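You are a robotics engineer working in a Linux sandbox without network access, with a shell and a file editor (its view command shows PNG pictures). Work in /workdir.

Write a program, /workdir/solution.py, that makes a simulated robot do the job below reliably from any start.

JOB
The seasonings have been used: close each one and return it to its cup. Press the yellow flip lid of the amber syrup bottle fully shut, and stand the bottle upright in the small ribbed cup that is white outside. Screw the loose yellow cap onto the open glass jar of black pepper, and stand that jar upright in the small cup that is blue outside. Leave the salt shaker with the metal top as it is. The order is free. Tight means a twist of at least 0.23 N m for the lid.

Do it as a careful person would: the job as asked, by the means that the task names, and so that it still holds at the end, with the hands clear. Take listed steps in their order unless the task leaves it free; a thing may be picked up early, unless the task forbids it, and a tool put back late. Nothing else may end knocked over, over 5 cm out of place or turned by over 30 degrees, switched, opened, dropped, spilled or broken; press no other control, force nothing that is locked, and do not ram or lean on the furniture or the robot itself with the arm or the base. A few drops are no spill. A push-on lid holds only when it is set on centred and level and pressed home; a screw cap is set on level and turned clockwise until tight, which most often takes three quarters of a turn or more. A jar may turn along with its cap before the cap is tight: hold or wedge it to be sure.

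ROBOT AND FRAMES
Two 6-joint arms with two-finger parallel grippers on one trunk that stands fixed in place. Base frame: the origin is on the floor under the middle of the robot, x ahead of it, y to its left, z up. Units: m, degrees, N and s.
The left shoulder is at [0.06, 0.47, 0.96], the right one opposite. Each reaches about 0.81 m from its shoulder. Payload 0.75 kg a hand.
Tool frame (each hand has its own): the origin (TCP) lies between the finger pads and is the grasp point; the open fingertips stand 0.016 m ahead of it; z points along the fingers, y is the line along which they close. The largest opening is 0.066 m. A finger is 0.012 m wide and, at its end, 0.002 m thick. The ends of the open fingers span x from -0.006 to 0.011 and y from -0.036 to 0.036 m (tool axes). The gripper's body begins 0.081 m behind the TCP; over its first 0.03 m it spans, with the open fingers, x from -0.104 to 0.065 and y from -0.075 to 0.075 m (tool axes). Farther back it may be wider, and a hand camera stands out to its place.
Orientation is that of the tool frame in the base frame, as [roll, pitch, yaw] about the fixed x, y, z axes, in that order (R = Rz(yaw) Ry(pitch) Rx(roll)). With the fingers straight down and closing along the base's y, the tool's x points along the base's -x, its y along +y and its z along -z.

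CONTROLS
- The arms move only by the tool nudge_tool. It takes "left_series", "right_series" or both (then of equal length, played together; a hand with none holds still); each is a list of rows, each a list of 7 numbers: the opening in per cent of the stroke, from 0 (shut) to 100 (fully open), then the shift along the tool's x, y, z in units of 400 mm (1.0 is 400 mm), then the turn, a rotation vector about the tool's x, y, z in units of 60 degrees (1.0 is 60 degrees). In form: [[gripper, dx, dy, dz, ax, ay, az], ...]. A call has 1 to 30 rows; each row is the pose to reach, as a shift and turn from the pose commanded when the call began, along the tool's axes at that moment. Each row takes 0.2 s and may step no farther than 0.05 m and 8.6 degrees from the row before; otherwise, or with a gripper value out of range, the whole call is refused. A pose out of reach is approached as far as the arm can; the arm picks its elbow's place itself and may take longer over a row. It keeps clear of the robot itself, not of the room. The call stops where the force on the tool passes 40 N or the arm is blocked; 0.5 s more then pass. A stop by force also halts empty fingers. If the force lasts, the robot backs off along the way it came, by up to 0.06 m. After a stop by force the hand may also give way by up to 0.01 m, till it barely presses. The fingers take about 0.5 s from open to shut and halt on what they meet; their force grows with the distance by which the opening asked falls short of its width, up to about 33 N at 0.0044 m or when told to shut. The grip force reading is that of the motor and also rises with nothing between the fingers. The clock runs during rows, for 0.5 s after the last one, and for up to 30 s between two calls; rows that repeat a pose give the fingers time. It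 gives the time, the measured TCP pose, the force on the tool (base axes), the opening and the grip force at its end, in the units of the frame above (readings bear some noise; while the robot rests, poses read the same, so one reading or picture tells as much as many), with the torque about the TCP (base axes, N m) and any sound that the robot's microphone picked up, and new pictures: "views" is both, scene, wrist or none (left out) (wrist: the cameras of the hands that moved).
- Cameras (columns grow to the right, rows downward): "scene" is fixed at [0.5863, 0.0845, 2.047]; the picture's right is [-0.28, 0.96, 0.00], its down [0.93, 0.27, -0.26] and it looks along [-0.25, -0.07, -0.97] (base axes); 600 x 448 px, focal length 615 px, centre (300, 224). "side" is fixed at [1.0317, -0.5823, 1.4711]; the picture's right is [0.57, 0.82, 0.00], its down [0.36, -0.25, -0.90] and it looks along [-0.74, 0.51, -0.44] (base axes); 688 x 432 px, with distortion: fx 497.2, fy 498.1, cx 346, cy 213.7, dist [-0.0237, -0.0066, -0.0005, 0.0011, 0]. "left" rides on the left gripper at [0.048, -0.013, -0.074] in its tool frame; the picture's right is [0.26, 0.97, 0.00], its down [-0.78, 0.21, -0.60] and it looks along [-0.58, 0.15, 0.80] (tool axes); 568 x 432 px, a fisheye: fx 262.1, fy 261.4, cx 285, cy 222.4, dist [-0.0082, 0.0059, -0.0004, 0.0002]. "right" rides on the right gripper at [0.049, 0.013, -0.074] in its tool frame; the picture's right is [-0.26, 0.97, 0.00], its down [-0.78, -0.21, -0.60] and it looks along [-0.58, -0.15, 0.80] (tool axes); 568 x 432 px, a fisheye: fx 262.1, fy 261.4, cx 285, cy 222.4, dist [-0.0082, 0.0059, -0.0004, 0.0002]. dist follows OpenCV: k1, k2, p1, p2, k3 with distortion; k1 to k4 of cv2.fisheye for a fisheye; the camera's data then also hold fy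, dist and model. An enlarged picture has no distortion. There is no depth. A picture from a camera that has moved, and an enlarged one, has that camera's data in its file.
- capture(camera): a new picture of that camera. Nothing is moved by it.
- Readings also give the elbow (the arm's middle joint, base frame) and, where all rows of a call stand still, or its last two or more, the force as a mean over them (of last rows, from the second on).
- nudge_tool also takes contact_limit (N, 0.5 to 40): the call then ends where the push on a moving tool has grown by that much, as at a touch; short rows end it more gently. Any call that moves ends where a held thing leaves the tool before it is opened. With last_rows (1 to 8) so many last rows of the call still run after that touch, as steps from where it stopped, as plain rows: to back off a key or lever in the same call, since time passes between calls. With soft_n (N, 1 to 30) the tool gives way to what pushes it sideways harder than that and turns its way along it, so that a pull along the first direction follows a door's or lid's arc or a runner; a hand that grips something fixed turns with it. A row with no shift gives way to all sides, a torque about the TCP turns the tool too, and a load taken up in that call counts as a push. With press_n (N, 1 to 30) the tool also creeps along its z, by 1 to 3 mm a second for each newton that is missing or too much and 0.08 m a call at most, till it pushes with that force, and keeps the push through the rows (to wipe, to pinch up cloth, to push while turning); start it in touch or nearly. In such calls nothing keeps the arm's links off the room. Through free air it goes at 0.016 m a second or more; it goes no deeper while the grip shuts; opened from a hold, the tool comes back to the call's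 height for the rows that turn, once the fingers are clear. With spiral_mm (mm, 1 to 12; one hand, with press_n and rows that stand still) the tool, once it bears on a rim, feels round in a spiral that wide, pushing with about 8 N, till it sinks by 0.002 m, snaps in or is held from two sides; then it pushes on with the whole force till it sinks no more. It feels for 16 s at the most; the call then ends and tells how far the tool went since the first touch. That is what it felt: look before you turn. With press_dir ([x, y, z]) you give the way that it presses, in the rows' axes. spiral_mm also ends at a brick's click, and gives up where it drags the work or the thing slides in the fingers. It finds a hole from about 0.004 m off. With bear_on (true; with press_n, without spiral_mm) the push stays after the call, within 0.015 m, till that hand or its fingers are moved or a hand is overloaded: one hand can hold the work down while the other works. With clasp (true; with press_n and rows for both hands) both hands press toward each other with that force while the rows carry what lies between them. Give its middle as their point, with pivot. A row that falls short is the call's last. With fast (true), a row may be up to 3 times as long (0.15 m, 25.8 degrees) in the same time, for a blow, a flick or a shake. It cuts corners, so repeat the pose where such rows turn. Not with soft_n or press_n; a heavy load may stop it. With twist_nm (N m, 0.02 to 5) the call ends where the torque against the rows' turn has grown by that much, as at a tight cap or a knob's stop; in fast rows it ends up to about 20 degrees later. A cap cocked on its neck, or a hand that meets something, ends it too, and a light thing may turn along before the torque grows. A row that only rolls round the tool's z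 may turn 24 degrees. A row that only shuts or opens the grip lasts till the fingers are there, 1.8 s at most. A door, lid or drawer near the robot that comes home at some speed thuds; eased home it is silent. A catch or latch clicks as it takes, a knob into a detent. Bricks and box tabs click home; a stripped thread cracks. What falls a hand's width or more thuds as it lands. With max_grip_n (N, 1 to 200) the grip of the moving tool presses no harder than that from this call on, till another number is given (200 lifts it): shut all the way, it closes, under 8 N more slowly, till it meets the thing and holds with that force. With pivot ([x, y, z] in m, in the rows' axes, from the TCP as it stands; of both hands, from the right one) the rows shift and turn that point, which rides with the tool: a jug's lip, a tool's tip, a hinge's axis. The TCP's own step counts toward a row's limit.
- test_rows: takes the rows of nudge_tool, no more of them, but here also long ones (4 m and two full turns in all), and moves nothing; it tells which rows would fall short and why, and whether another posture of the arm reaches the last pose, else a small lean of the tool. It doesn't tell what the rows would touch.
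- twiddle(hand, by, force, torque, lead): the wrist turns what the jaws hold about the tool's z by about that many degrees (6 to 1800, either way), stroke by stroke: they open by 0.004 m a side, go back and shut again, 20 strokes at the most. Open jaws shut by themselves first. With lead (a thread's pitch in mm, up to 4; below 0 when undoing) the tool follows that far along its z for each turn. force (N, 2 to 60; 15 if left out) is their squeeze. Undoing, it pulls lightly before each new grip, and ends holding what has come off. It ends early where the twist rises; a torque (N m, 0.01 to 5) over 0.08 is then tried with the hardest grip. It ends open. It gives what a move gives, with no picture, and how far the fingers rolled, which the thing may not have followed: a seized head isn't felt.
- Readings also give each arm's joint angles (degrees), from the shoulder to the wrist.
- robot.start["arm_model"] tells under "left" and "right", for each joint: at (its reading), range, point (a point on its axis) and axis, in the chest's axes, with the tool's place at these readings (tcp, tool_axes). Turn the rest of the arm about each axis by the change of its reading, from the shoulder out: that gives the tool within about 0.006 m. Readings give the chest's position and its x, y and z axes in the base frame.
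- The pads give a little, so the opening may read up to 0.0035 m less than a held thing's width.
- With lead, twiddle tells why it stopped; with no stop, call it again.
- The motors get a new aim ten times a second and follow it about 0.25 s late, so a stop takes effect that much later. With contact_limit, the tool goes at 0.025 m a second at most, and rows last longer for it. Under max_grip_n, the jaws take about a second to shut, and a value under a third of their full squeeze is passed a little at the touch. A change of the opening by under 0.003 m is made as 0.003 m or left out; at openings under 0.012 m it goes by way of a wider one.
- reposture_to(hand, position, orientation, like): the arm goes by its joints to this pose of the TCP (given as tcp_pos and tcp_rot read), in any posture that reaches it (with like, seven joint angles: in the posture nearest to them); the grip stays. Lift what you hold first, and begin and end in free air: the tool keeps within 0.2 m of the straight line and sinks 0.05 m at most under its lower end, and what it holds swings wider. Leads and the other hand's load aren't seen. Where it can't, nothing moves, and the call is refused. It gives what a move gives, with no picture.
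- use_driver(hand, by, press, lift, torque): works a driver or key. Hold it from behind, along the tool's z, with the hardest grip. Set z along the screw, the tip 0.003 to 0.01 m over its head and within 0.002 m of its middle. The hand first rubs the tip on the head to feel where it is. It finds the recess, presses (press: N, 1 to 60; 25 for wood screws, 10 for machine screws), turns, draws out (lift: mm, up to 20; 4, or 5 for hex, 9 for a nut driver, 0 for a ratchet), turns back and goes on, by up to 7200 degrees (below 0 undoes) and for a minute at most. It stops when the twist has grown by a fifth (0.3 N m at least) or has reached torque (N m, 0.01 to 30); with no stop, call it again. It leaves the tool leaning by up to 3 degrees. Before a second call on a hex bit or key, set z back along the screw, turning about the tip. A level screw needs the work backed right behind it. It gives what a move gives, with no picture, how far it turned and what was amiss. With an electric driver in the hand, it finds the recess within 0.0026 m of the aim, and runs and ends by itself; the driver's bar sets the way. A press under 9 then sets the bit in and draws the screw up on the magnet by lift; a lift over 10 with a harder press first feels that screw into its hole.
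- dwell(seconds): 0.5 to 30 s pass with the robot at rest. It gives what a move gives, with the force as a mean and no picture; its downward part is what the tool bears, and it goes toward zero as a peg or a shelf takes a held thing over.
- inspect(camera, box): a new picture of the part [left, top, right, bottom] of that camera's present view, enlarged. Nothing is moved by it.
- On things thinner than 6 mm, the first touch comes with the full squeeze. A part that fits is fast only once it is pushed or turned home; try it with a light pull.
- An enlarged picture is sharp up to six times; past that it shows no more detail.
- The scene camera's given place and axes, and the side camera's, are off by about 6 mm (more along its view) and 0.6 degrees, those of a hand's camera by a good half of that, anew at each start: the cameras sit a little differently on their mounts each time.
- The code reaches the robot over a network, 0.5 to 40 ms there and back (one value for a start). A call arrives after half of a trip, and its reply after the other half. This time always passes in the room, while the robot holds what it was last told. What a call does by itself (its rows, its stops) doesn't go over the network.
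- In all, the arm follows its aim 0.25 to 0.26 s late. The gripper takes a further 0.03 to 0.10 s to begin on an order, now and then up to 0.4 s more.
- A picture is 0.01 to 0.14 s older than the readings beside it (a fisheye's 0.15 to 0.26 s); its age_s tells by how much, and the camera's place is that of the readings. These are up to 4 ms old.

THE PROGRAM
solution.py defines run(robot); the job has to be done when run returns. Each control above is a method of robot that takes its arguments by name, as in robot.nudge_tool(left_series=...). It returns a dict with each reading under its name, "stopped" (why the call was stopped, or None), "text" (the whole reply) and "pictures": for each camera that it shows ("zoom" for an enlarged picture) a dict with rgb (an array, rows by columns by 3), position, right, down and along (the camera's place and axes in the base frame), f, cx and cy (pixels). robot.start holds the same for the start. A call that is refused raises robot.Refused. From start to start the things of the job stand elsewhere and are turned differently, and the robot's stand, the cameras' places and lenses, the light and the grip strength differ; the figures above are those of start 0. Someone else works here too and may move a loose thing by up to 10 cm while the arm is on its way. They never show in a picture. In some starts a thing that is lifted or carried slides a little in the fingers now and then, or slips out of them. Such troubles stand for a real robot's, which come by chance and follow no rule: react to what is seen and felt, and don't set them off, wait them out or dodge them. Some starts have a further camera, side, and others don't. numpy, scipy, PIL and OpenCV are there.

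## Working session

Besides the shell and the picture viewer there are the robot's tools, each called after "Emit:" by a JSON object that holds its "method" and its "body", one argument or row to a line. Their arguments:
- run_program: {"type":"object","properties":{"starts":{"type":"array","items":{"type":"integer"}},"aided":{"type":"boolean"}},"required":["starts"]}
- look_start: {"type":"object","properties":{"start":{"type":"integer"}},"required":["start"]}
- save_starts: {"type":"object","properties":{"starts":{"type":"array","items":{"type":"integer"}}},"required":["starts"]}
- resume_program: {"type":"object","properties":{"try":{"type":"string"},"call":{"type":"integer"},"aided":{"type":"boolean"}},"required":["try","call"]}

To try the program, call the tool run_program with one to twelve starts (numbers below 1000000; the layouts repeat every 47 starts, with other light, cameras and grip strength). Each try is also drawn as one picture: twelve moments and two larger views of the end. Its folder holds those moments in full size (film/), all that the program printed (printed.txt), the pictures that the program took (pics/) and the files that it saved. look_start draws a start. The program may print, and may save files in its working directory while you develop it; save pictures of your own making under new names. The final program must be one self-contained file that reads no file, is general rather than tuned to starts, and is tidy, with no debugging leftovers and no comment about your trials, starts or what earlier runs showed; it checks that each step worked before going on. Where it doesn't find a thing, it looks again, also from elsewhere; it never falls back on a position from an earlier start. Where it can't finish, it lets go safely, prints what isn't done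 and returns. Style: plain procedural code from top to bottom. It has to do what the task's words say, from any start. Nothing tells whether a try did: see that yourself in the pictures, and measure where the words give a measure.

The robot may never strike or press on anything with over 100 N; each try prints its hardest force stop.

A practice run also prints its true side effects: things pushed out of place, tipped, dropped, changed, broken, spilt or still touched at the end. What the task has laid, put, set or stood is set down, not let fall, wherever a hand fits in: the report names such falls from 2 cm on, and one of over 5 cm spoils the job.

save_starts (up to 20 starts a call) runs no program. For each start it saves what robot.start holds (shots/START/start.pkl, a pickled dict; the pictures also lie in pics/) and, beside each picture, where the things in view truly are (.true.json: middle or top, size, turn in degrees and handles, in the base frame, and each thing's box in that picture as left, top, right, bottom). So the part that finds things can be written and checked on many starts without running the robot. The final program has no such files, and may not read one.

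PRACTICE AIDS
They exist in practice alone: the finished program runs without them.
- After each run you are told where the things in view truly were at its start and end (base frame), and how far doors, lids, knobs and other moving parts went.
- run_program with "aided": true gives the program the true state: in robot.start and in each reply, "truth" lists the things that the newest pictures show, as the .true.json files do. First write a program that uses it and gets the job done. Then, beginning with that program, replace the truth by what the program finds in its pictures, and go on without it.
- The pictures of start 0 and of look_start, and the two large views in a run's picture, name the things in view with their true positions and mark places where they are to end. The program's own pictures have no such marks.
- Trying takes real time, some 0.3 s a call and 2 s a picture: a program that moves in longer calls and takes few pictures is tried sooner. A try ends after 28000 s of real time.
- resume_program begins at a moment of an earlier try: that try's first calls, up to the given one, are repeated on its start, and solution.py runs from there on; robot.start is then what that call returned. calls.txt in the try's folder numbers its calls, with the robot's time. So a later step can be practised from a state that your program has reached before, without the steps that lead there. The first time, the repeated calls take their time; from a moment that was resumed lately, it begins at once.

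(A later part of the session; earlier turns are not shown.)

```bash
cd /workdir; mkdir -p dev; cat > dev/summ.py <<'E'
import pickle,json,glob,numpy as np
for s in range(60):
    st=pickle.load(open(f'shots/{s}/start.pkl','rb'))
    T={}
    for f in glob.glob(f'shots/{s}/pics/*.true.json'):
        for t in json.load(open(f))['things']:
            if 'top' in t: continue
            T[t['name']]=t
    p=st['pictures']
    def c(n):
        if n not in T: return 'NONE'
        return '(%.3f %.3f %.3f)'%tuple(T[n]['centre'])
    b=T['cane syrup bottle']; l=T.get('cane syrup bottle flip lid',{})
    print(s,'B',c('cane syrup bottle'),b['yaw'],b['size'],'L',l.get('now'),'J',c('spice jar'),'C',c('lid'),'W',c('drippings dish'),'R',c('ramekin'),'S',c('salt shaker'), 'side' in p, [n for n in T if n not in ('cane syrup bottle','cane syrup bottle flip lid','spice jar','lid','drippings dish','ramekin','salt shaker')])
for s in range(60):
    st=pickle.load(open(f'shots/{s}/start.pkl','rb'))
    p=st['pictures']
    print(s,p['scene']['position'],p['scene']['along'],p['scene']['f'],p['scene']['rgb'].shape, p['side']['position'] if 'side' in p else None, st['left_tcp_pos'],st['chest position'],p['left']['f'],p['left']['rgb'].shape)
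E
python3 dev/summ.py
```

```text
0 B (0.477 -0.052 0.998) 65.0 [0.072, 0.046, 0.166] L 80.0 J (0.496 0.088 0.965) C (0.500 0.234 0.924) W (0.543 -0.241 0.938) R (0.460 0.344 0.938) S (0.500 -0.356 0.959) True []
1 B (0.447 -0.140 0.998) 73.0 [0.072, 0.046, 0.166] L 80.0 J (0.437 0.008 0.965) C NONE W (0.475 -0.356 0.938) R (0.521 0.182 0.938) S (0.450 -0.506 0.959) True []
2 B (0.491 -0.098 0.998) -22.0 [0.072, 0.046, 0.166] L 80.0 J (0.427 0.115 0.965) C (0.500 0.200 0.924) W (0.400 -0.264 0.938) R (0.395 0.252 0.938) S (0.500 -0.390 0.959) True []
3 B (0.535 0.013 0.998) -33.0 [0.072, 0.046, 0.166] L 80.0 J (0.403 0.040 0.965) C NONE W (0.458 -0.223 0.938) R (0.430 0.333 0.938) S (0.571 -0.400 0.959) True []
4 B (0.384 -0.143 0.998) -169.0 [0.072, 0.046, 0.166] L 80.0 J (0.466 -0.052 0.965) C NONE W (0.500 -0.186 0.938) R (0.442 0.173 0.938) S (0.500 -0.522 0.959) True []
5 B (0.465 -0.103 0.998) 107.0 [0.072, 0.046, 0.166] L 80.0 J (0.463 0.041 0.965) C (0.534 0.240 0.924) W (0.505 -0.226 0.938) R (0.584 0.379 0.938) S (0.534 -0.350 0.959) True []
6 B (0.524 0.064 0.998) 10.0 [0.072, 0.046, 0.166] L 80.0 J (0.440 0.156 0.965) C (0.500 0.232 0.924) W (0.539 -0.187 0.938) R (0.381 0.287 0.938) S (0.500 -0.358 0.959) True []
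7 B (0.526 -0.028 0.998) 159.0 [0.072, 0.046, 0.166] L 80.0 J (0.381 -0.023 0.965) C (0.387 0.190 0.924) W (0.487 -0.217 0.938) R (0.359 0.348 0.938) S (0.387 -0.400 0.959) True []
8 B (0.520 -0.065 0.998) -48.0 [0.072, 0.046, 0.166] L 80.0 J (0.471 0.027 0.965) C (0.450 0.177 0.924) W (0.476 -0.224 0.938) R (0.410 0.287 0.938) S (0.450 -0.413 0.959) True []
9 B (0.504 -0.036 0.998) 63.0 [0.072, 0.046, 0.166] L 80.0 J (0.336 0.195 0.965) C (0.450 0.303 0.924) W (0.384 -0.019 0.938) R NONE S (0.450 -0.287 0.959) True ['soap spout collar', 'soap pump', 'disposer button']
10 B (0.418 0.151 0.998) -150.0 [0.072, 0.046, 0.166] L 80.0 J (0.534 0.195 0.965) C (0.450 0.322 0.924) W (0.343 -0.098 0.938) R (0.410 0.432 0.938) S (0.450 -0.268 0.959) True []
11 B (0.597 -0.158 0.998) 163.0 [0.072, 0.046, 0.166] L 80.0 J (0.386 0.025 0.965) C NONE W (0.566 -0.310 0.938) R NONE S (0.500 -0.523 0.959) True []
12 B (0.515 0.038 0.998) -153.0 [0.072, 0.046, 0.166] L 80.0 J (0.623 0.179 0.965) C (0.550 0.251 0.924) W (0.499 -0.253 0.938) R (0.468 0.227 0.938) S (0.550 -0.339 0.959) True []
13 B (0.610 -0.233 0.998) 78.0 [0.072, 0.046, 0.166] L 80.0 J (0.366 0.019 0.965) C NONE W (0.446 -0.223 0.938) R (0.460 0.226 0.938) S (0.500 -0.474 0.959) True []
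14 B (0.434 -0.068 0.998) -17.0 [0.072, 0.046, 0.166] L 80.0 J (0.398 0.050 0.965) C (0.366 0.190 0.924) W (0.465 -0.248 0.938) R (0.377 0.318 0.938) S (0.366 -0.400 0.959) True []
15 B (0.507 -0.229 0.998) -150.0 [0.072, 0.046, 0.166] L 80.0 J (0.500 -0.119 0.965) C NONE W (0.381 -0.247 0.938) R (0.434 0.164 0.938) S (0.500 -0.534 0.959) True []
16 B (0.613 -0.176 0.998) 65.0 [0.072, 0.046, 0.166] L 80.0 J (0.491 -0.068 0.965) C NONE W (0.453 -0.383 0.938) R (0.508 0.311 0.938) S (0.500 -0.507 0.959) True []
17 B (0.541 -0.260 0.998) -2.0 [0.072, 0.046, 0.166] L 80.0 J (0.448 -0.077 0.965) C NONE W (0.474 -0.352 0.938) R (0.396 0.238 0.938) S (0.450 -0.547 0.959) True []
18 B (0.387 -0.120 0.998) 175.0 [0.072, 0.046, 0.166] L 80.0 J (0.484 0.089 0.965) C (0.450 0.157 0.924) W (0.402 -0.290 0.938) R (0.459 0.317 0.938) S (0.450 -0.433 0.959) True []
19 B (0.409 0.080 0.998) 20.0 [0.072, 0.046, 0.166] L 80.0 J (0.351 0.168 0.965) C (0.450 0.198 0.924) W (0.416 -0.280 0.938) R (0.388 0.349 0.938) S (0.450 -0.392 0.959) True ['disposer button']
20 B (0.565 -0.230 0.998) 7.0 [0.072, 0.046, 0.166] L 80.0 J (0.322 0.032 0.965) C NONE W (0.518 -0.354 0.938) R (0.519 0.308 0.938) S (0.450 -0.480 0.959) True []
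21 B (0.414 -0.062 0.998) -36.0 [0.072, 0.046, 0.166] L 80.0 J (0.367 0.025 0.965) C (0.450 0.142 0.924) W (0.547 -0.295 0.938) R (0.508 0.341 0.938) S (0.450 -0.448 0.959) True []
22 B (0.506 0.006 0.998) 19.0 [0.072, 0.046, 0.166] L 80.0 J (0.407 -0.037 0.965) C (0.500 0.185 0.924) W (0.576 -0.256 0.938) R (0.462 0.385 0.938) S (0.500 -0.405 0.959) True []
23 B (0.551 -0.073 0.998) 63.0 [0.072, 0.046, 0.166] L 80.0 J (0.379 0.130 0.965) C (0.450 0.154 0.924) W (0.437 -0.287 0.938) R (0.553 0.247 0.938) S (0.450 -0.436 0.959) True []
24 B (0.483 -0.041 0.998) 12.0 [0.072, 0.046, 0.166] L 80.0 J (0.494 0.033 0.965) C NONE W NONE R (0.435 0.381 0.938) S (0.611 -0.350 0.959) True []
25 B (0.542 -0.231 0.998) -144.0 [0.072, 0.046, 0.166] L 80.0 J (0.422 -0.040 0.965) C NONE W (0.420 -0.396 0.938) R (0.528 0.219 0.938) S NONE True []
26 B (0.523 -0.039 0.998) -157.0 [0.072, 0.046, 0.166] L 80.0 J (0.397 0.108 0.965) C (0.407 0.190 0.924) W (0.376 -0.175 0.938) R (0.470 0.290 0.938) S (0.407 -0.400 0.959) True []
27 B (0.490 -0.146 0.998) -133.0 [0.072, 0.046, 0.166] L 80.0 J (0.454 -0.061 0.965) C NONE W (0.347 -0.390 0.938) R (0.410 0.312 0.938) S (0.450 -0.481 0.959) True []
28 B (0.476 -0.092 0.998) -19.0 [0.072, 0.046, 0.166] L 80.0 J (0.332 0.080 0.965) C (0.485 0.190 0.924) W (0.380 -0.329 0.938) R (0.381 0.198 0.938) S (0.485 -0.400 0.959) True []
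29 B (0.492 -0.090 0.998) -122.0 [0.072, 0.046, 0.166] L 80.0 J (0.409 0.128 0.965) C (0.500 0.189 0.924) W (0.526 -0.218 0.938) R (0.567 0.356 0.938) S (0.500 -0.401 0.959) True []
30 B (0.590 0.086 0.998) -55.0 [0.072, 0.046, 0.166] L 80.0 J (0.407 0.280 0.965) C (0.500 0.277 0.924) W (0.384 -0.166 0.938) R (0.460 0.387 0.938) S (0.500 -0.313 0.959) True []
31 B (0.521 0.003 0.998) -92.0 [0.072, 0.046, 0.166] L 80.0 J (0.310 0.277 0.965) C (0.450 0.386 0.924) W (0.415 -0.102 0.938) R (0.410 0.496 0.938) S (0.450 -0.204 0.959) True []
32 B (0.415 -0.058 0.998) 160.0 [0.072, 0.046, 0.166] L 80.0 J (0.467 0.081 0.965) C (0.391 0.190 0.924) W (0.387 -0.269 0.938) R (0.412 0.317 0.938) S (0.391 -0.400 0.959) True []
33 B (0.339 -0.008 0.998) 105.0 [0.072, 0.046, 0.166] L 80.0 J (0.484 0.091 0.965) C (0.450 0.204 0.924) W (0.345 -0.193 0.938) R (0.452 0.287 0.938) S (0.450 -0.386 0.959) True ['disposer button']
34 B (0.541 -0.219 0.998) 63.0 [0.072, 0.046, 0.166] L 80.0 J (0.428 -0.070 0.965) C NONE W (0.354 -0.197 0.938) R (0.409 0.286 0.938) S (0.502 -0.450 0.959) True []
35 B (0.603 0.030 0.998) 29.0 [0.072, 0.046, 0.166] L 80.0 J (0.410 0.164 0.965) C (0.500 0.257 0.924) W (0.498 -0.217 0.938) R (0.402 0.354 0.938) S (0.500 -0.333 0.959) True []
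36 B (0.419 -0.050 0.998) 83.0 [0.072, 0.046, 0.166] L 80.0 J (0.419 0.291 0.965) C (0.500 0.324 0.924) W (0.389 -0.170 0.938) R (0.460 0.434 0.938) S (0.500 -0.266 0.959) True []
37 B (0.468 -0.073 0.998) 53.0 [0.072, 0.046, 0.166] L 80.0 J (0.451 0.068 0.965) C (0.450 0.205 0.924) W (0.516 -0.207 0.938) R (0.380 0.391 0.938) S (0.450 -0.385 0.959) True ['disposer button']
38 B (0.397 -0.034 0.998) 72.0 [0.072, 0.046, 0.166] L 80.0 J (0.398 0.138 0.965) C (0.519 0.190 0.924) W (0.365 -0.238 0.938) R (0.491 0.328 0.938) S (0.519 -0.400 0.959) True []
39 B (0.449 -0.093 0.998) 133.0 [0.072, 0.046, 0.166] L 80.0 J (0.454 0.005 0.965) C (0.550 0.198 0.924) W (0.597 -0.247 0.938) R (0.438 0.363 0.938) S (0.550 -0.392 0.959) True []
40 B (0.582 -0.046 0.998) -98.0 [0.072, 0.046, 0.166] L 80.0 J (0.417 0.092 0.965) C (0.500 0.245 0.924) W (0.378 -0.117 0.938) R (0.460 0.355 0.938) S (0.500 -0.345 0.959) True []
41 B (0.554 0.071 0.998) -73.0 [0.072, 0.046, 0.166] L 80.0 J (0.469 0.125 0.965) C (0.450 0.294 0.924) W (0.338 -0.216 0.938) R (0.360 0.336 0.938) S (0.450 -0.296 0.959) True []
42 B (0.458 -0.048 0.998) -49.0 [0.072, 0.046, 0.166] L 80.0 J (0.594 0.085 0.965) C NONE W (0.393 -0.192 0.938) R (0.434 0.231 0.938) S (0.500 -0.457 0.959) True []
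43 B (0.571 -0.042 0.998) 9.0 [0.072, 0.046, 0.166] L 80.0 J (0.340 0.238 0.965) C (0.450 0.278 0.924) W (0.365 -0.170 0.938) R (0.336 0.341 0.938) S (0.450 -0.312 0.959) True []
44 B (0.580 0.007 0.998) 113.0 [0.072, 0.046, 0.166] L 80.0 J (0.586 0.168 0.965) C (0.587 0.240 0.924) W (0.466 -0.262 0.938) R (0.632 0.363 0.938) S (0.587 -0.350 0.959) True []
45 B (0.474 -0.033 0.998) -102.0 [0.072, 0.046, 0.166] L 80.0 J (0.476 0.100 0.965) C (0.450 0.232 0.924) W (0.549 -0.194 0.938) R (0.333 0.337 0.938) S (0.450 -0.358 0.959) True []
46 B (0.549 -0.008 0.998) -160.0 [0.072, 0.046, 0.166] L 80.0 J (0.350 0.134 0.965) C (0.497 0.190 0.924) W (0.503 -0.201 0.938) R (0.402 0.256 0.938) S (0.497 -0.400 0.959) True []
47 B (0.477 -0.052 0.998) 65.0 [0.072, 0.046, 0.166] L 80.0 J (0.496 0.088 0.965) C (0.500 0.234 0.924) W (0.543 -0.241 0.938) R (0.460 0.344 0.938) S (0.500 -0.356 0.959) True []
48 B (0.447 -0.140 0.998) 73.0 [0.072, 0.046, 0.166] L 80.0 J (0.437 0.008 0.965) C NONE W (0.475 -0.356 0.938) R (0.521 0.182 0.938) S (0.450 -0.506 0.959) True []
49 B (0.491 -0.098 0.998) -22.0 [0.072, 0.046, 0.166] L 80.0 J (0.427 0.115 0.965) C (0.500 0.200 0.924) W (0.400 -0.264 0.938) R (0.395 0.252 0.938) S (0.500 -0.390 0.959) True []
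50 B (0.535 0.013 0.998) -33.0 [0.072, 0.046, 0.166] L 80.0 J (0.403 0.040 0.965) C NONE W (0.458 -0.223 0.938) R (0.430 0.333 0.938) S (0.571 -0.400 0.959) True []
51 B (0.384 -0.143 0.998) -169.0 [0.072, 0.046, 0.166] L 80.0 J (0.466 -0.052 0.965) C NONE W (0.500 -0.186 0.938) R (0.442 0.173 0.938) S (0.500 -0.522 0.959) True []
52 B (0.465 -0.103 0.998) 107.0 [0.072, 0.046, 0.166] L 80.0 J (0.463 0.041 0.965) C (0.534 0.240 0.924) W (0.505 -0.226 0.938) R (0.584 0.379 0.938) S (0.534 -0.350 0.959) True []
53 B (0.524 0.064 0.998) 10.0 [0.072, 0.046, 0.166] L 80.0 J (0.440 0.156 0.965) C (0.500 0.232 0.924) W (0.539 -0.187 0.938) R (0.381 0.287 0.938) S (0.500 -0.358 0.959) True []
54 B (0.526 -0.028 0.998) 159.0 [0.072, 0.046, 0.166] L 80.0 J (0.381 -0.023 0.965) C (0.387 0.190 0.924) W (0.487 -0.217 0.938) R (0.359 0.348 0.938) S (0.387 -0.400 0.959) True []
55 B (0.520 -0.065 0.998) -48.0 [0.072, 0.046, 0.166] L 80.0 J (0.471 0.027 0.965) C (0.450 0.177 0.924) W (0.476 -0.224 0.938) R (0.410 0.287 0.938) S (0.450 -0.413 0.959) True []
56 B (0.504 -0.036 0.998) 63.0 [0.072, 0.046, 0.166] L 80.0 J (0.336 0.195 0.965) C (0.450 0.303 0.924) W NONE R (0.543 0.458 0.938) S (0.450 -0.287 0.959) True ['soap spout collar', 'soap pump', 'disposer button']
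57 B (0.418 0.151 0.998) -150.0 [0.072, 0.046, 0.166] L 80.0 J (0.534 0.195 0.965) C (0.450 0.322 0.924) W (0.343 -0.098 0.938) R (0.410 0.432 0.938) S (0.450 -0.268 0.959) True []
58 B (0.597 -0.158 0.998) 163.0 [0.072, 0.046, 0.166] L 80.0 J (0.386 0.025 0.965) C NONE W (0.566 -0.310 0.938) R NONE S (0.500 -0.523 0.959) True []
59 B (0.515 0.038 0.998) -153.0 [0.072, 0.046, 0.166] L 80.0 J (0.623 0.179 0.965) C (0.550 0.251 0.924) W (0.499 -0.253 0.938) R (0.468 0.227 0.938) S (0.550 -0.339 0.959) True []
0 [0.5863 0.0845 2.047 ] [-0.2492 -0.0733 -0.9657] 615.4 (448, 600, 3) [ 1.0317 -0.5823  1.4711] [0.3002, 0.4699, 1.1581] [0.0, -0.0, 0.96] 262.1 (432, 568, 3)
1 [0.6465 0.0682 2.0255] [-0.3217 -0.0501 -0.9455] 483.6 (448, 600, 3) [-0.0582  0.8024  1.2846] [0.3004, 0.4698, 1.1583] [0.0001, -0.0, 0.9599] 262.1 (432, 568, 3)
2 [ 0.2843 -0.088   2.0583] [-0.0044  0.0822 -0.9966] 566.1 (448, 600, 3) [-0.2496 -0.6128  1.4922] [0.3003, 0.4705, 1.1581] [-0.0001, 0.0, 0.9601] 262.1 (432, 568, 3)
3 [-0.1119  0.0043  1.5276] [ 0.8589  0.0392 -0.5106] 240.9 (448, 600, 3) [ 0.6857 -0.8048  1.4592] [0.3008, 0.4704, 1.1579] [0.0, -0.0, 0.9599] 262.1 (432, 568, 3)
4 [ 0.2645 -0.1384  2.0495] [ 0.0959  0.1469 -0.9845] 615.4 (448, 600, 3) [0.7546 0.7296 1.5123] [0.3006, 0.4698, 1.1582] [0.0001, -0.0, 0.9603] 262.1 (432, 568, 3)
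5 [ 0.2919 -0.1361  2.0626] [ 0.1505  0.204  -0.9673] 465.6 (448, 600, 3) [-0.0078 -0.7893  1.4   ] [0.3005, 0.4699, 1.1581] [-0.0001, 0.0001, 0.9599] 262.1 (432, 568, 3)
6 [0.4586 0.0698 2.0581] [-0.1011 -0.0483 -0.9937] 615.4 (448, 600, 3) [0.5052 0.8538 1.4527] [0.3004, 0.4695, 1.1581] [0.0002, 0.0001, 0.9601] 262.1 (432, 568, 3)
7 [ 0.3933 -0.265   2.0232] [-0.0513  0.318  -0.9467] 510.0 (448, 600, 3) [-0.365   0.8442  1.778 ] [0.3004, 0.47, 1.158] [0.0001, 0.0, 0.96] 262.1 (432, 568, 3)
8 [ 0.5702 -0.2351  2.0093] [-0.2823  0.1821 -0.9419] 550.9 (448, 600, 3) [ 0.5863 -1.1772  1.5616] [0.3003, 0.4704, 1.1583] [-0.0001, 0.0001, 0.9599] 262.1 (432, 568, 3)
9 [ 0.2898 -0.0336  2.1471] [ 0.104   0.1852 -0.9772] 513.4 (448, 600, 3) [ 0.7989 -0.786   1.534 ] [0.2732, 0.2262, 1.2282] [0.0, 0.0, 0.9599] 262.1 (432, 568, 3)
10 [0.4011 0.0908 2.1036] [-0.0812  0.0258 -0.9964] 610.3 (448, 600, 3) [0.2945 0.9416 1.3243] [0.2711, 0.319, 1.2307] [0.0001, -0.0001, 0.9599] 262.1 (432, 568, 3)
11 [ 0.4613 -0.1013  2.0617] [-0.039   0.0806 -0.996 ] 459.6 (448, 600, 3) [ 1.3045 -1.3321  1.5762] [0.3007, 0.4705, 1.1582] [-0.0, 0.0001, 0.96] 262.1 (432, 568, 3)
12 [0.7412 0.0159 2.029 ] [-0.3274 -0.0087 -0.9448] 495.6 (448, 600, 3) [-0.039   0.7729  1.3602] [0.3002, 0.4703, 1.1577] [-0.0, -0.0, 0.96] 262.1 (432, 568, 3)
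13 [ 0.6224 -0.0824  2.0331] [-0.2294  0.0365 -0.9727] 460.8 (448, 600, 3) [ 1.1944 -0.4079  1.2864] [0.3003, 0.4696, 1.1583] [0.0001, 0.0, 0.96] 262.1 (432, 568, 3)
14 [-0.1182  0.0032  1.5112] [ 0.7558  0.0269 -0.6543] 249.6 (448, 600, 3) [1.3594 0.6878 1.3429] [0.3006, 0.4702, 1.1575] [-0.0001, -0.0, 0.9601] 262.1 (432, 568, 3)
15 [0.0302 0.0779 2.0046] [ 0.3749  0.0079 -0.927 ] 557.9 (448, 600, 3) [0.7587 0.802  1.3019] [0.3007, 0.4704, 1.1583] [-0.0, 0.0001, 0.96] 262.1 (432, 568, 3)
16 [ 0.7713 -0.0089  2.0135] [-0.3599  0.0045 -0.933 ] 496.0 (448, 600, 3) [ 1.5799 -0.3549  1.5825] [0.3002, 0.4699, 1.1579] [-0.0002, 0.0, 0.96] 262.1 (432, 568, 3)
17 [0.2374 0.0245 2.0553] [ 0.1316 -0.0658 -0.9891] 456.8 (448, 600, 3) [ 0.4769 -1.1915  1.5711] [0.3001, 0.4702, 1.1579] [0.0001, -0.0, 0.96] 262.1 (432, 568, 3)
18 [ 0.3653 -0.0584  2.0597] [-0.0549  0.0708 -0.996 ] 506.0 (448, 600, 3) [1.041  0.5419 1.3252] [0.3001, 0.4696, 1.1583] [0.0001, -0.0001, 0.96] 262.1 (432, 568, 3)
19 [0.6329 0.0414 1.9923] [-0.3767 -0.0356 -0.9257] 463.1 (448, 600, 3) [0.7478 1.5596 1.5042] [0.3002, 0.4698, 1.1581] [-0.0002, -0.0, 0.96] 262.1 (432, 568, 3)
20 [0.2152 0.1064 2.0765] [ 0.2021 -0.109  -0.9733] 495.4 (448, 600, 3) [-0.3149 -1.5233  1.5009] [0.3002, 0.4706, 1.1578] [-0.0001, -0.0001, 0.9601] 262.1 (432, 568, 3)
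21 [ 0.6347 -0.1828  2.0055] [-0.261   0.1378 -0.9554] 495.4 (448, 600, 3) [ 0.4856 -0.8557  1.4657] [0.3003, 0.4695, 1.1585] [0.0, 0.0001, 0.96] 262.1 (432, 568, 3)
22 [0.3363 0.1923 2.052 ] [ 0.0303 -0.1467 -0.9887] 422.4 (448, 600, 3) [ 0.982  -1.0326  1.5938] [0.2999, 0.4699, 1.1584] [-0.0002, 0.0001, 0.96] 262.1 (432, 568, 3)
23 [ 0.273  -0.082   2.0587] [ 0.1157  0.0547 -0.9918] 536.8 (448, 600, 3) [ 0.8604 -1.1497  1.34  ] [0.3003, 0.4699, 1.1576] [-0.0001, -0.0001, 0.9601] 262.1 (432, 568, 3)
24 [ 0.1484 -0.005   2.038 ] [ 0.252   0.1066 -0.9618] 615.4 (448, 600, 3) [ 1.1669 -0.972   1.4919] [0.3004, 0.4698, 1.1579] [0.0001, -0.0001, 0.9599] 262.1 (432, 568, 3)
25 [0.261  0.2654 2.0603] [ 0.1169 -0.3209 -0.9399] 485.6 (448, 600, 3) [0.6635 1.2608 1.4379] [0.3004, 0.4696, 1.158] [-0.0002, -0.0001, 0.9602] 262.1 (432, 568, 3)
26 [0.3622 0.3472 1.9956] [-0.004  -0.3121 -0.9501] 578.5 (448, 600, 3) [0.4304 1.2488 1.3377] [0.3002, 0.4706, 1.1582] [0.0001, 0.0001, 0.96] 262.1 (432, 568, 3)
27 [-1.0000e-03  1.0750e-01  2.0189e+00] [ 0.3829 -0.1079 -0.9175] 486.9 (448, 600, 3) [0.5233 1.2269 1.4581] [0.3, 0.4702, 1.158] [0.0001, -0.0, 0.96] 262.1 (432, 568, 3)
28 [ 0.1994 -0.0727  2.0528] [ 0.1337  0.0127 -0.9909] 615.4 (448, 600, 3) [1.4349 0.5125 1.3562] [0.3005, 0.4703, 1.1578] [0.0001, 0.0001, 0.96] 262.1 (432, 568, 3)
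29 [0.6102 0.0726 2.0398] [-0.2216 -0.0313 -0.9746] 462.2 (448, 600, 3) [-0.3009  1.4591  1.6063] [0.3003, 0.4698, 1.1576] [0.0, -0.0, 0.96] 262.1 (432, 568, 3)
30 [0.5171 0.032  2.0795] [-0.1382  0.0345 -0.9898] 609.9 (448, 600, 3) [ 0.5006 -0.8937  1.4991] [0.2591, 0.2419, 1.2303] [0.0001, 0.0002, 0.96] 262.1 (432, 568, 3)
31 [0.5314 0.2314 2.0924] [-0.2373 -0.0631 -0.9694] 615.4 (448, 600, 3) [-0.4397  0.5948  1.472 ] [0.3001, 0.2924, 1.2297] [-0.0001, 0.0002, 0.96] 262.1 (432, 568, 3)
32 [0.3872 0.2699 2.0182] [-0.1238 -0.2553 -0.9589] 484.8 (448, 600, 3) [0.9683 0.5465 1.4799] [0.3004, 0.4696, 1.1583] [0.0001, 0.0002, 0.9601] 262.1 (432, 568, 3)
33 [ 0.3657 -0.0295  2.0598] [-0.0935  0.0713 -0.9931] 615.4 (448, 600, 3) [1.178  0.1524 1.3282] [0.3006, 0.4702, 1.1573] [0.0, -0.0001, 0.96] 262.1 (432, 568, 3)
34 [ 0.3071 -0.0756  2.0594] [ 0.0647  0.0848 -0.9943] 547.6 (448, 600, 3) [1.5298 0.0736 1.5816] [0.3004, 0.4696, 1.158] [-0.0001, 0.0001, 0.96] 262.1 (432, 568, 3)
35 [0.0893 0.0137 2.0175] [ 0.3262 -0.0578 -0.9435] 501.3 (448, 600, 3) [ 0.6039 -0.8902  1.2807] [0.3002, 0.4697, 1.1584] [0.0002, 0.0001, 0.9601] 262.1 (432, 568, 3)
36 [ 0.1374 -0.2843  2.0519] [ 0.1818  0.3618 -0.9144] 481.3 (448, 600, 3) [ 1.1309 -0.4852  1.359 ] [0.3006, 0.4701, 1.158] [0.0001, -0.0003, 0.9599] 262.1 (432, 568, 3)
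37 [0.29   0.2936 2.0257] [ 0.0298 -0.2361 -0.9713] 476.4 (448, 600, 3) [ 1.1765 -0.2676  1.4522] [0.3002, 0.4698, 1.1577] [0.0, -0.0001, 0.9599] 262.1 (432, 568, 3)
38 [0.6798 0.0342 1.9932] [-0.391  -0.0286 -0.9199] 469.0 (448, 600, 3) [1.1744 0.2548 1.3789] [0.3006, 0.4695, 1.1583] [0.0001, 0.0, 0.9601] 262.1 (432, 568, 3)
39 [ 0.2433 -0.0067  2.0599] [ 0.1131  0.0486 -0.9924] 548.6 (448, 600, 3) [0.7407 0.8031 1.4754] [0.2999, 0.4698, 1.1581] [-0.0001, 0.0001, 0.9601] 262.1 (432, 568, 3)
40 [0.53   0.0589 2.0518] [-0.2014 -0.085  -0.9758] 568.4 (448, 600, 3) [-0.1135 -0.6902  1.5174] [0.3004, 0.4701, 1.1576] [0.0, 0.0, 0.96] 262.1 (432, 568, 3)
41 [0.2685 0.2201 2.0364] [ 0.0513 -0.1837 -0.9816] 536.3 (448, 600, 3) [-0.3533  0.5816  1.3055] [0.3003, 0.4699, 1.1585] [0.0001, 0.0001, 0.96] 262.1 (432, 568, 3)
42 [0.4898 0.031  2.0616] [-0.1414 -0.0196 -0.9898] 615.4 (448, 600, 3) [ 0.4737 -0.8716  1.4332] [0.3003, 0.4702, 1.158] [0.0002, 0.0, 0.9599] 262.1 (432, 568, 3)
43 [ 0.3045 -0.0673  2.0621] [ 0.0368  0.1016 -0.9941] 501.0 (448, 600, 3) [-0.3644  0.5583  1.2921] [0.3005, 0.4697, 1.1582] [-0.0001, -0.0001, 0.96] 262.1 (432, 568, 3)
44 [0.2742 0.2375 2.0381] [ 0.1889 -0.2141 -0.9584] 547.1 (448, 600, 3) [1.2468 0.2864 1.527 ] [0.3002, 0.4698, 1.1587] [-0.0, 0.0001, 0.9601] 262.1 (432, 568, 3)
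45 [0.3596 0.0644 2.0598] [-3.800e-02  3.000e-04 -9.993e-01] 615.4 (448, 600, 3) [-0.0229  0.8087  1.3841] [0.3004, 0.4701, 1.1576] [0.0, -0.0001, 0.96] 262.1 (432, 568, 3)
46 [0.3242 0.2817 2.0179] [ 0.0287 -0.2835 -0.9586] 593.5 (448, 600, 3) [0.9622 1.0799 1.3707] [0.3004, 0.4701, 1.1582] [0.0001, -0.0, 0.96] 262.1 (432, 568, 3)
47 [ 0.4908 -0.0424  2.0653] [-0.1103  0.0852 -0.9902] 510.3 (448, 600, 3) [ 1.1866 -0.329   1.4847] [0.3001, 0.4699, 1.158] [0.0, 0.0, 0.9599] 262.1 (432, 568, 3)
48 [ 0.654  -0.1424  2.0139] [-0.2883  0.0894 -0.9534] 486.9 (448, 600, 3) [0.7768 0.8158 1.2997] [0.3006, 0.4697, 1.1585] [-0.0002, 0.0, 0.9601] 262.1 (432, 568, 3)
49 [0.2889 0.2058 2.039 ] [ 0.0192 -0.2332 -0.9722] 551.9 (448, 600, 3) [-0.0516 -0.6879  1.6114] [0.3003, 0.4704, 1.1582] [0.0, 0.0, 0.96] 262.1 (432, 568, 3)
50 [-0.1256  0.0079  1.4991] [ 0.6538  0.0633 -0.754 ] 253.2 (448, 600, 3) [ 0.4456 -1.6017  1.6149] [0.3005, 0.4705, 1.1581] [-0.0001, -0.0001, 0.9599] 262.1 (432, 568, 3)
51 [0.6263 0.2166 1.989 ] [-0.3366 -0.2593 -0.9053] 615.3 (448, 600, 3) [0.6583 0.8364 1.34  ] [0.3002, 0.4698, 1.1582] [0.0, -0.0, 0.9601] 262.1 (432, 568, 3)
52 [ 0.2522 -0.1405  2.0557] [ 0.191   0.2067 -0.9596] 479.4 (448, 600, 3) [-0.2023 -0.5862  1.526 ] [0.3005, 0.4699, 1.1583] [0.0002, 0.0, 0.9599] 262.1 (432, 568, 3)
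53 [0.1636 0.3104 1.9907] [ 0.2138 -0.3054 -0.9279] 531.6 (448, 600, 3) [-0.4926  1.3677  1.5872] [0.3003, 0.4696, 1.1581] [-0.0, -0.0002, 0.9601] 262.1 (432, 568, 3)
54 [0.5177 0.269  2.0056] [-0.2324 -0.2233 -0.9466] 600.5 (448, 600, 3) [-0.518   1.3969  1.4538] [0.3006, 0.4697, 1.1583] [0.0, 0.0001, 0.9601] 262.1 (432, 568, 3)
55 [0.5068 0.1371 2.0422] [-0.1985 -0.1245 -0.9722] 615.4 (448, 600, 3) [-0.0701 -0.7943  1.3102] [0.3, 0.4702, 1.1587] [-0.0001, 0.0, 0.9601] 262.1 (432, 568, 3)
56 [ 0.3777 -0.112   2.1406] [-0.0417  0.265  -0.9633] 615.4 (448, 600, 3) [ 1.232  -0.2976  1.4749] [0.3005, 0.4698, 1.1578] [0.0002, 0.0001, 0.96] 262.1 (432, 568, 3)
57 [ 0.6196 -0.0049  2.0674] [-0.2932  0.0145 -0.9559] 481.7 (448, 600, 3) [ 1.2604 -0.1947  1.3289] [0.2673, 0.3223, 1.2306] [0.0003, -0.0001, 0.96] 262.1 (432, 568, 3)
58 [0.3212 0.0142 2.0676] [ 0.1008 -0.0529 -0.9935] 535.5 (448, 600, 3) [ 0.8626 -1.5445  1.5808] [0.3006, 0.4705, 1.1582] [-0.0, -0.0001, 0.96] 262.1 (432, 568, 3)
59 [0.5711 0.1069 2.0643] [-0.1611 -0.024  -0.9866] 564.6 (448, 600, 3) [0.3131 1.2531 1.3879] [0.3001, 0.4702, 1.1577] [-0.0002, -0.0, 0.96] 262.1 (432, 568, 3)
```

```bash
cd /workdir; cat > dev/mont.py <<'E'
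import pickle,numpy as np,cv2
for k,cam in enumerate(['scene','side']):
  for b in range(2):
    ims=[]
    for s in range(b*12,b*12+12):
        st=pickle.load(open(f'shots/{s}/start.pkl','rb'))
        im=st['pictures'][cam]['rgb'][:,:,::-1].copy() if cam in st['pictures'] else np.zeros((448,600,3),np.uint8)
        im=cv2.resize(im,(500,373))
        cv2.putText(im,str(s),(5,25),0,0.8,(0,255,0),2)
        ims.append(im)
    cv2.imwrite(f'dev/m_{cam}{b}.png',np.vstack([np.hstack(ims[i:i+4]) for i in range(0,12,4)]))
E
python3 dev/mont.py
```

```text
(no output)
```

View /workdir/dev/m_scene0.png

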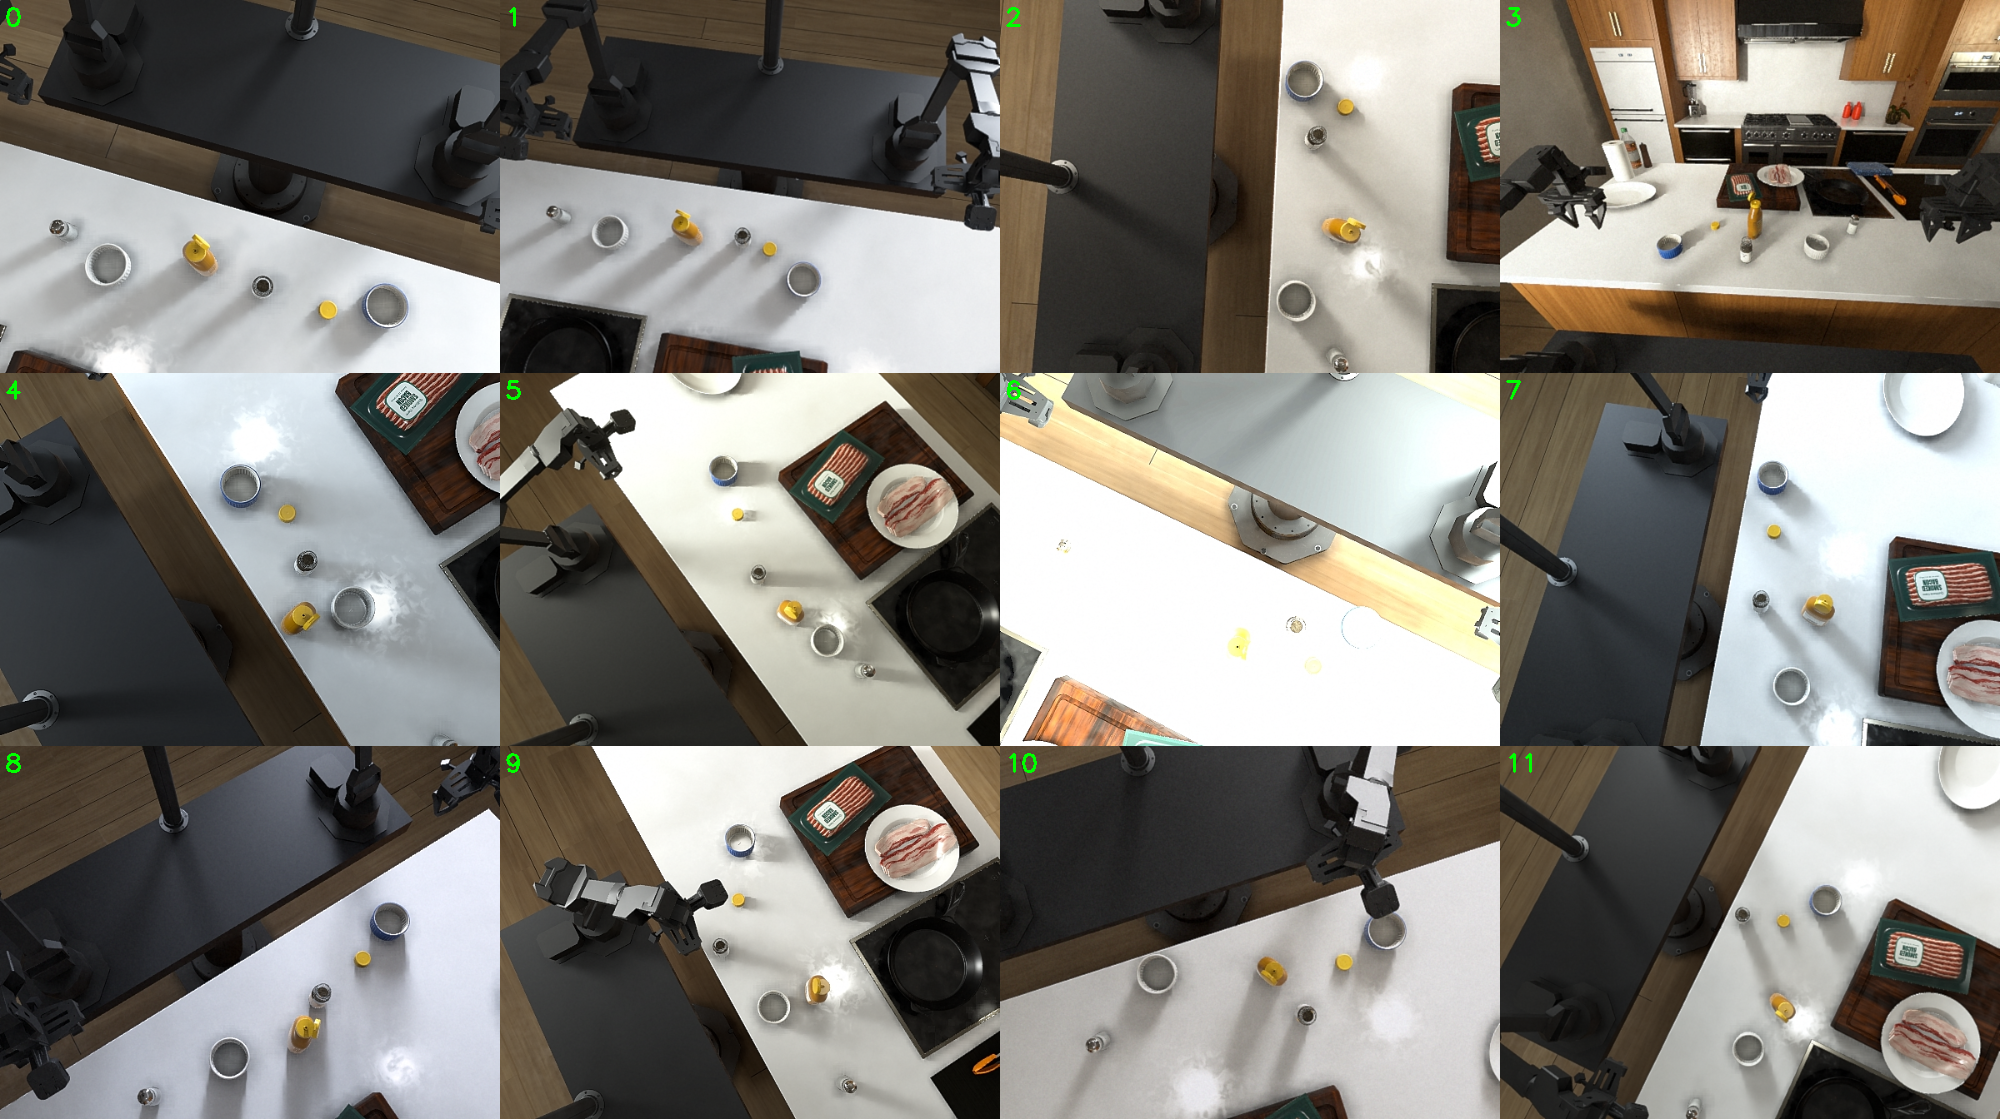

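View /workdir/dev/m_side0.png

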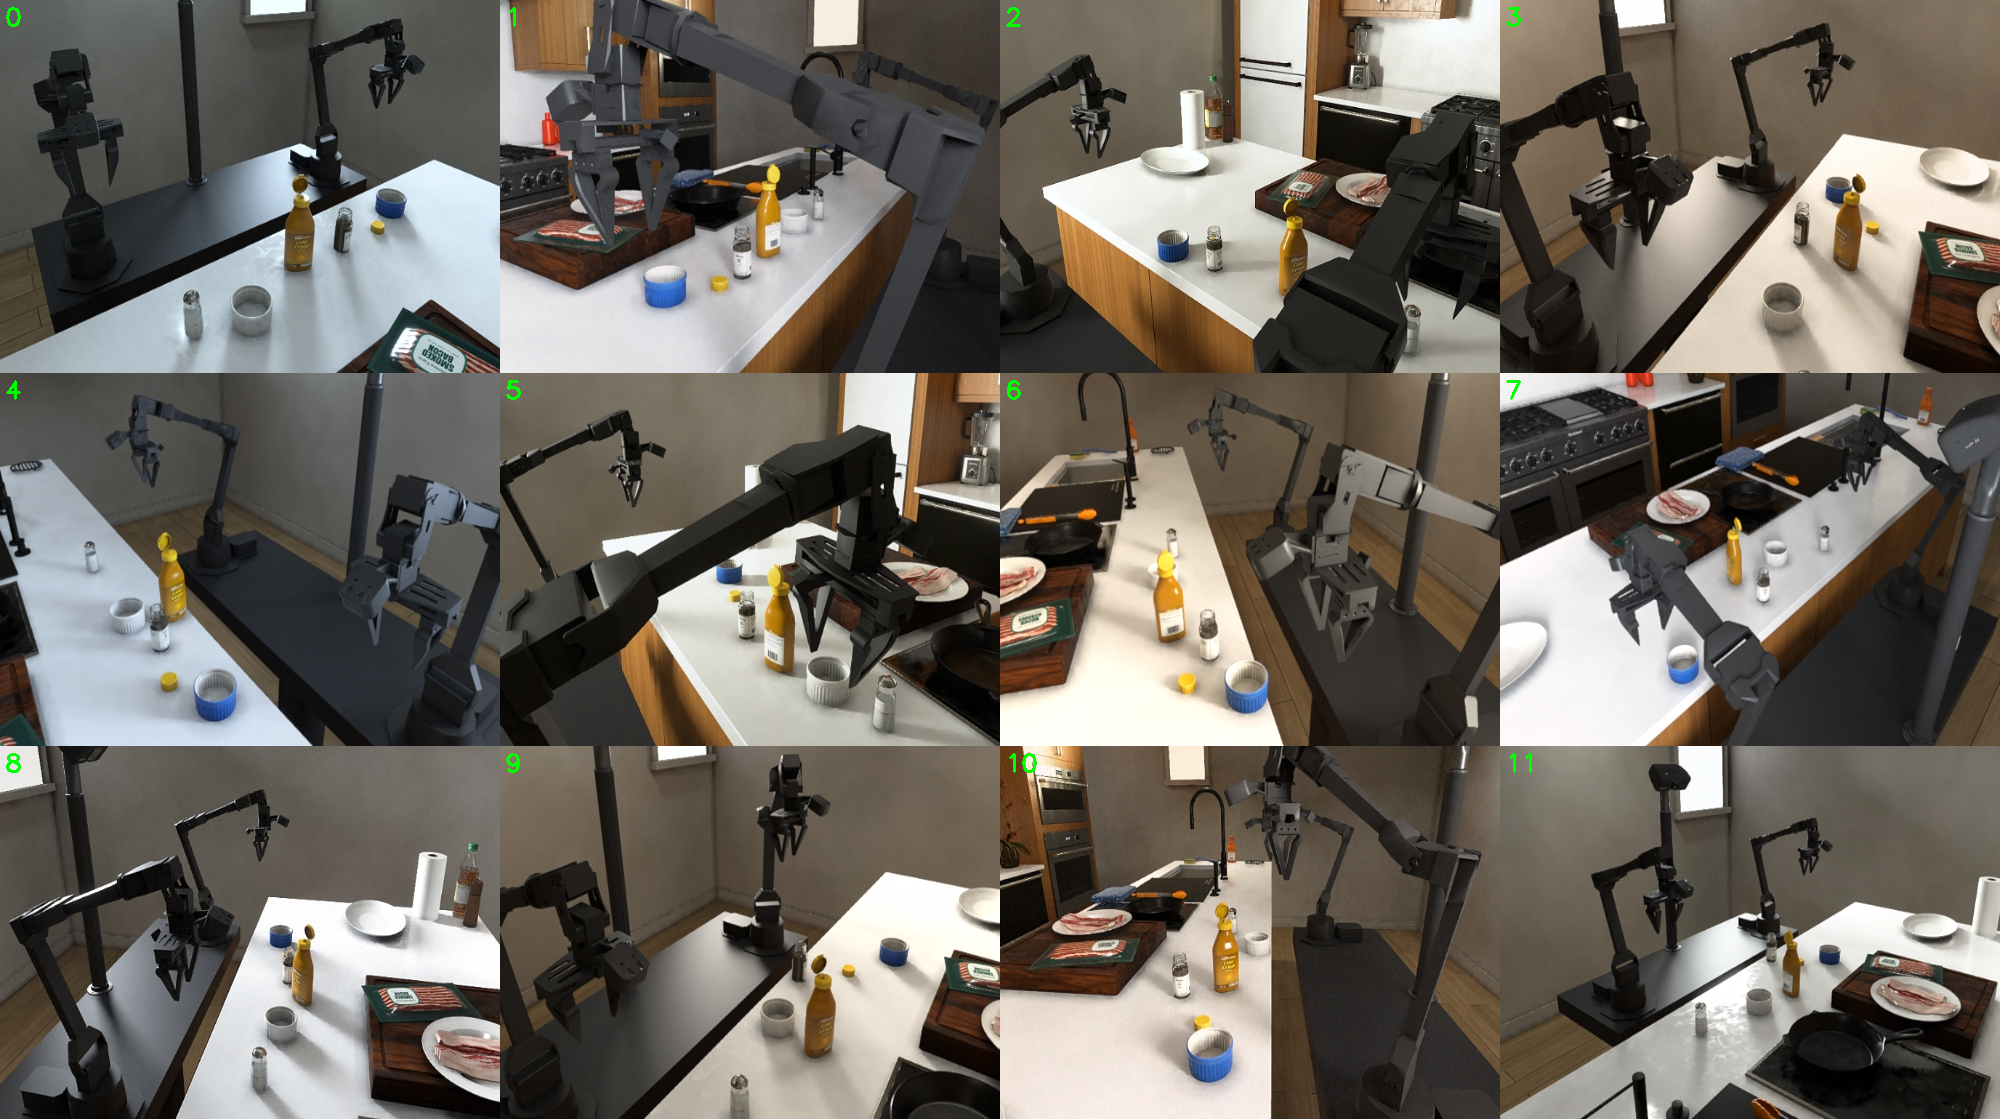

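```bash
cd /workdir; cat > dev/lib0.py <<'E'
import numpy as np, pickle, os, time
from scipy.spatial.transform import Rotation as Rot
LOG=[]
S={}
def rotm(r): return Rot.from_euler('xyz',r,degrees=True).as_matrix()
def pose(h,r=None):
    r=r or S['r']
    return np.array(r[h+'_tcp_pos']),rotm(r[h+'_tcp_rot'])
def note(tag,r):
    if 'left_tcp_pos' in r: S['r']=r
    LOG.append((tag,r))
    return r
def init(robot):
    S['robot']=robot; S['grip']={'left':100,'right':100}
    note('start',robot.start)
def down(yaw=0,tilt=0,roll=0):
    # tilt: fingers lean outward (toward heading yaw)
    return Rot.from_euler('z',yaw,degrees=True).as_matrix()@Rot.from_euler('y',-tilt,degrees=True).as_matrix()@np.diag([-1.,1,-1])@Rot.from_euler('z',roll,degrees=True).as_matrix()
def rows_to(h,p,R,step=0.03,astep=7,grip=None,hold=0):
    p0,R0=pose(h)
    d=R0.T@(np.array(p)-p0); w=Rot.from_matrix(R0.T@R).as_rotvec(degrees=True)
    n=int(max(1,np.ceil(np.linalg.norm(d)/step),np.ceil(np.linalg.norm(w)/astep)))
    if grip is not None: S['grip'][h]=grip
    g=S['grip'][h]
    rows=[[g,*(d*k/n/0.4),*(w*k/n/60)] for k in range(1,n+1)]
    return [[float(x) for x in r] for r in rows+[rows[-1]]*hold]
def move(h,p,R,tag='move',step=0.03,astep=7,grip=None,hold=0,**kw):
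    rows=rows_to(h,p,R,step,astep,grip,hold)
    while len(rows)>30:
        note(tag,S['robot'].nudge_tool(**{h+'_series':rows[:25]}))
        rows=rows_to(h,p,R,step,astep,grip,hold)
    r=note(tag,S['robot'].nudge_tool(**{h+'_series':rows},**kw))
    q,Q=pose(h)
    print(tag,h,'t',r['time'],'err',np.round((q-p)*1000,1),np.round(Rot.from_matrix(Q@R.T).as_rotvec(degrees=True),1),'F',r[h+'_ft_force'],'M',r[h+'_moment'],'w',r[h+'_gripper_width'],'J',r[h+'_joint angles'],r['stopped'])
    return r
def cap(c,tag='cap'):
    return note(tag,S['robot'].capture(camera=c))
def zoom(c,box,tag='zoom'):
    return note(tag,S['robot'].inspect(camera=c,box=[int(b) for b in box]))
def save(name='log.pkl'):
    pickle.dump(LOG,open(name,'wb'))
def truth(r):
    t=r['truth']
    t=t['things'] if isinstance(t,dict) else t
    return {x['name']:x for x in t if 'top' not in x}
E
cat > solution.py <<'E'
import sys,os
sys.path.insert(0,'/workdir/dev')
def run(robot):
    print(os.getcwd(),os.listdir('.'),[x for x in dir(robot) if not x.startswith('_')])
    print(robot.start['truth'])
    from lib0 import np,init,move,cap,zoom,save,down,truth
    init(robot)
    T=truth(robot.start)
    for n in ['cane syrup bottle','spice jar','lid','ramekin']:
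        b=T[n]['box']
    r=cap('scene'); print(r.keys(), r['text'], r['truth'])
    for n,t in truth(r).items():
        b=t['box']; cx,cy=(b[0]+b[2])/2,(b[1]+b[3])/2
        z=zoom('scene',[cx-45,cy-35,cx+45,cy+35])
        print({k:(v if k!='rgb' else v.shape) for k,v in z['pictures']['zoom'].items()})
    r=move('left',np.array([0.42,0.2,1.15]),down(0))
    print(r['text'])
    r=move('left',np.array([0.42,0.2,1.15]),down(0),views='wrist')
    print(r['text']); print(r['truth'])
    r=move('left',np.array([0.496,0.088,1.06]),down(-40))
    r=move('left',np.array([0.496,0.088,1.06]),down(-40),views='both')
    z=zoom('left',[200,100,380,260])
    print({k:(v if k!='rgb' else v.shape) for k,v in z['pictures']['zoom'].items()})
    r=move('left',np.array([0.5,0.234,1.06]),down(-30))
    r=move('left',np.array([0.5,0.234,0.96]),down(-30),views='wrist')
    r=move('left',np.array([0.46,0.344,1.03]),down(-30),views='wrist')
    r=move('left',np.array([0.3,0.47,1.15]),down(0))
    r=move('right',np.array([0.477,-0.052,1.17]),down(45))
    r=move('right',np.array([0.477,-0.052,1.17]),down(45),views='wrist')
    r=move('right',np.array([0.41,-0.12,1.1]),down(45,45),views='wrist')
    r=move('right',np.array([0.543,-0.241,1.05]),down(25),views='wrist')
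    save()
E
```

```text
(no output)
```

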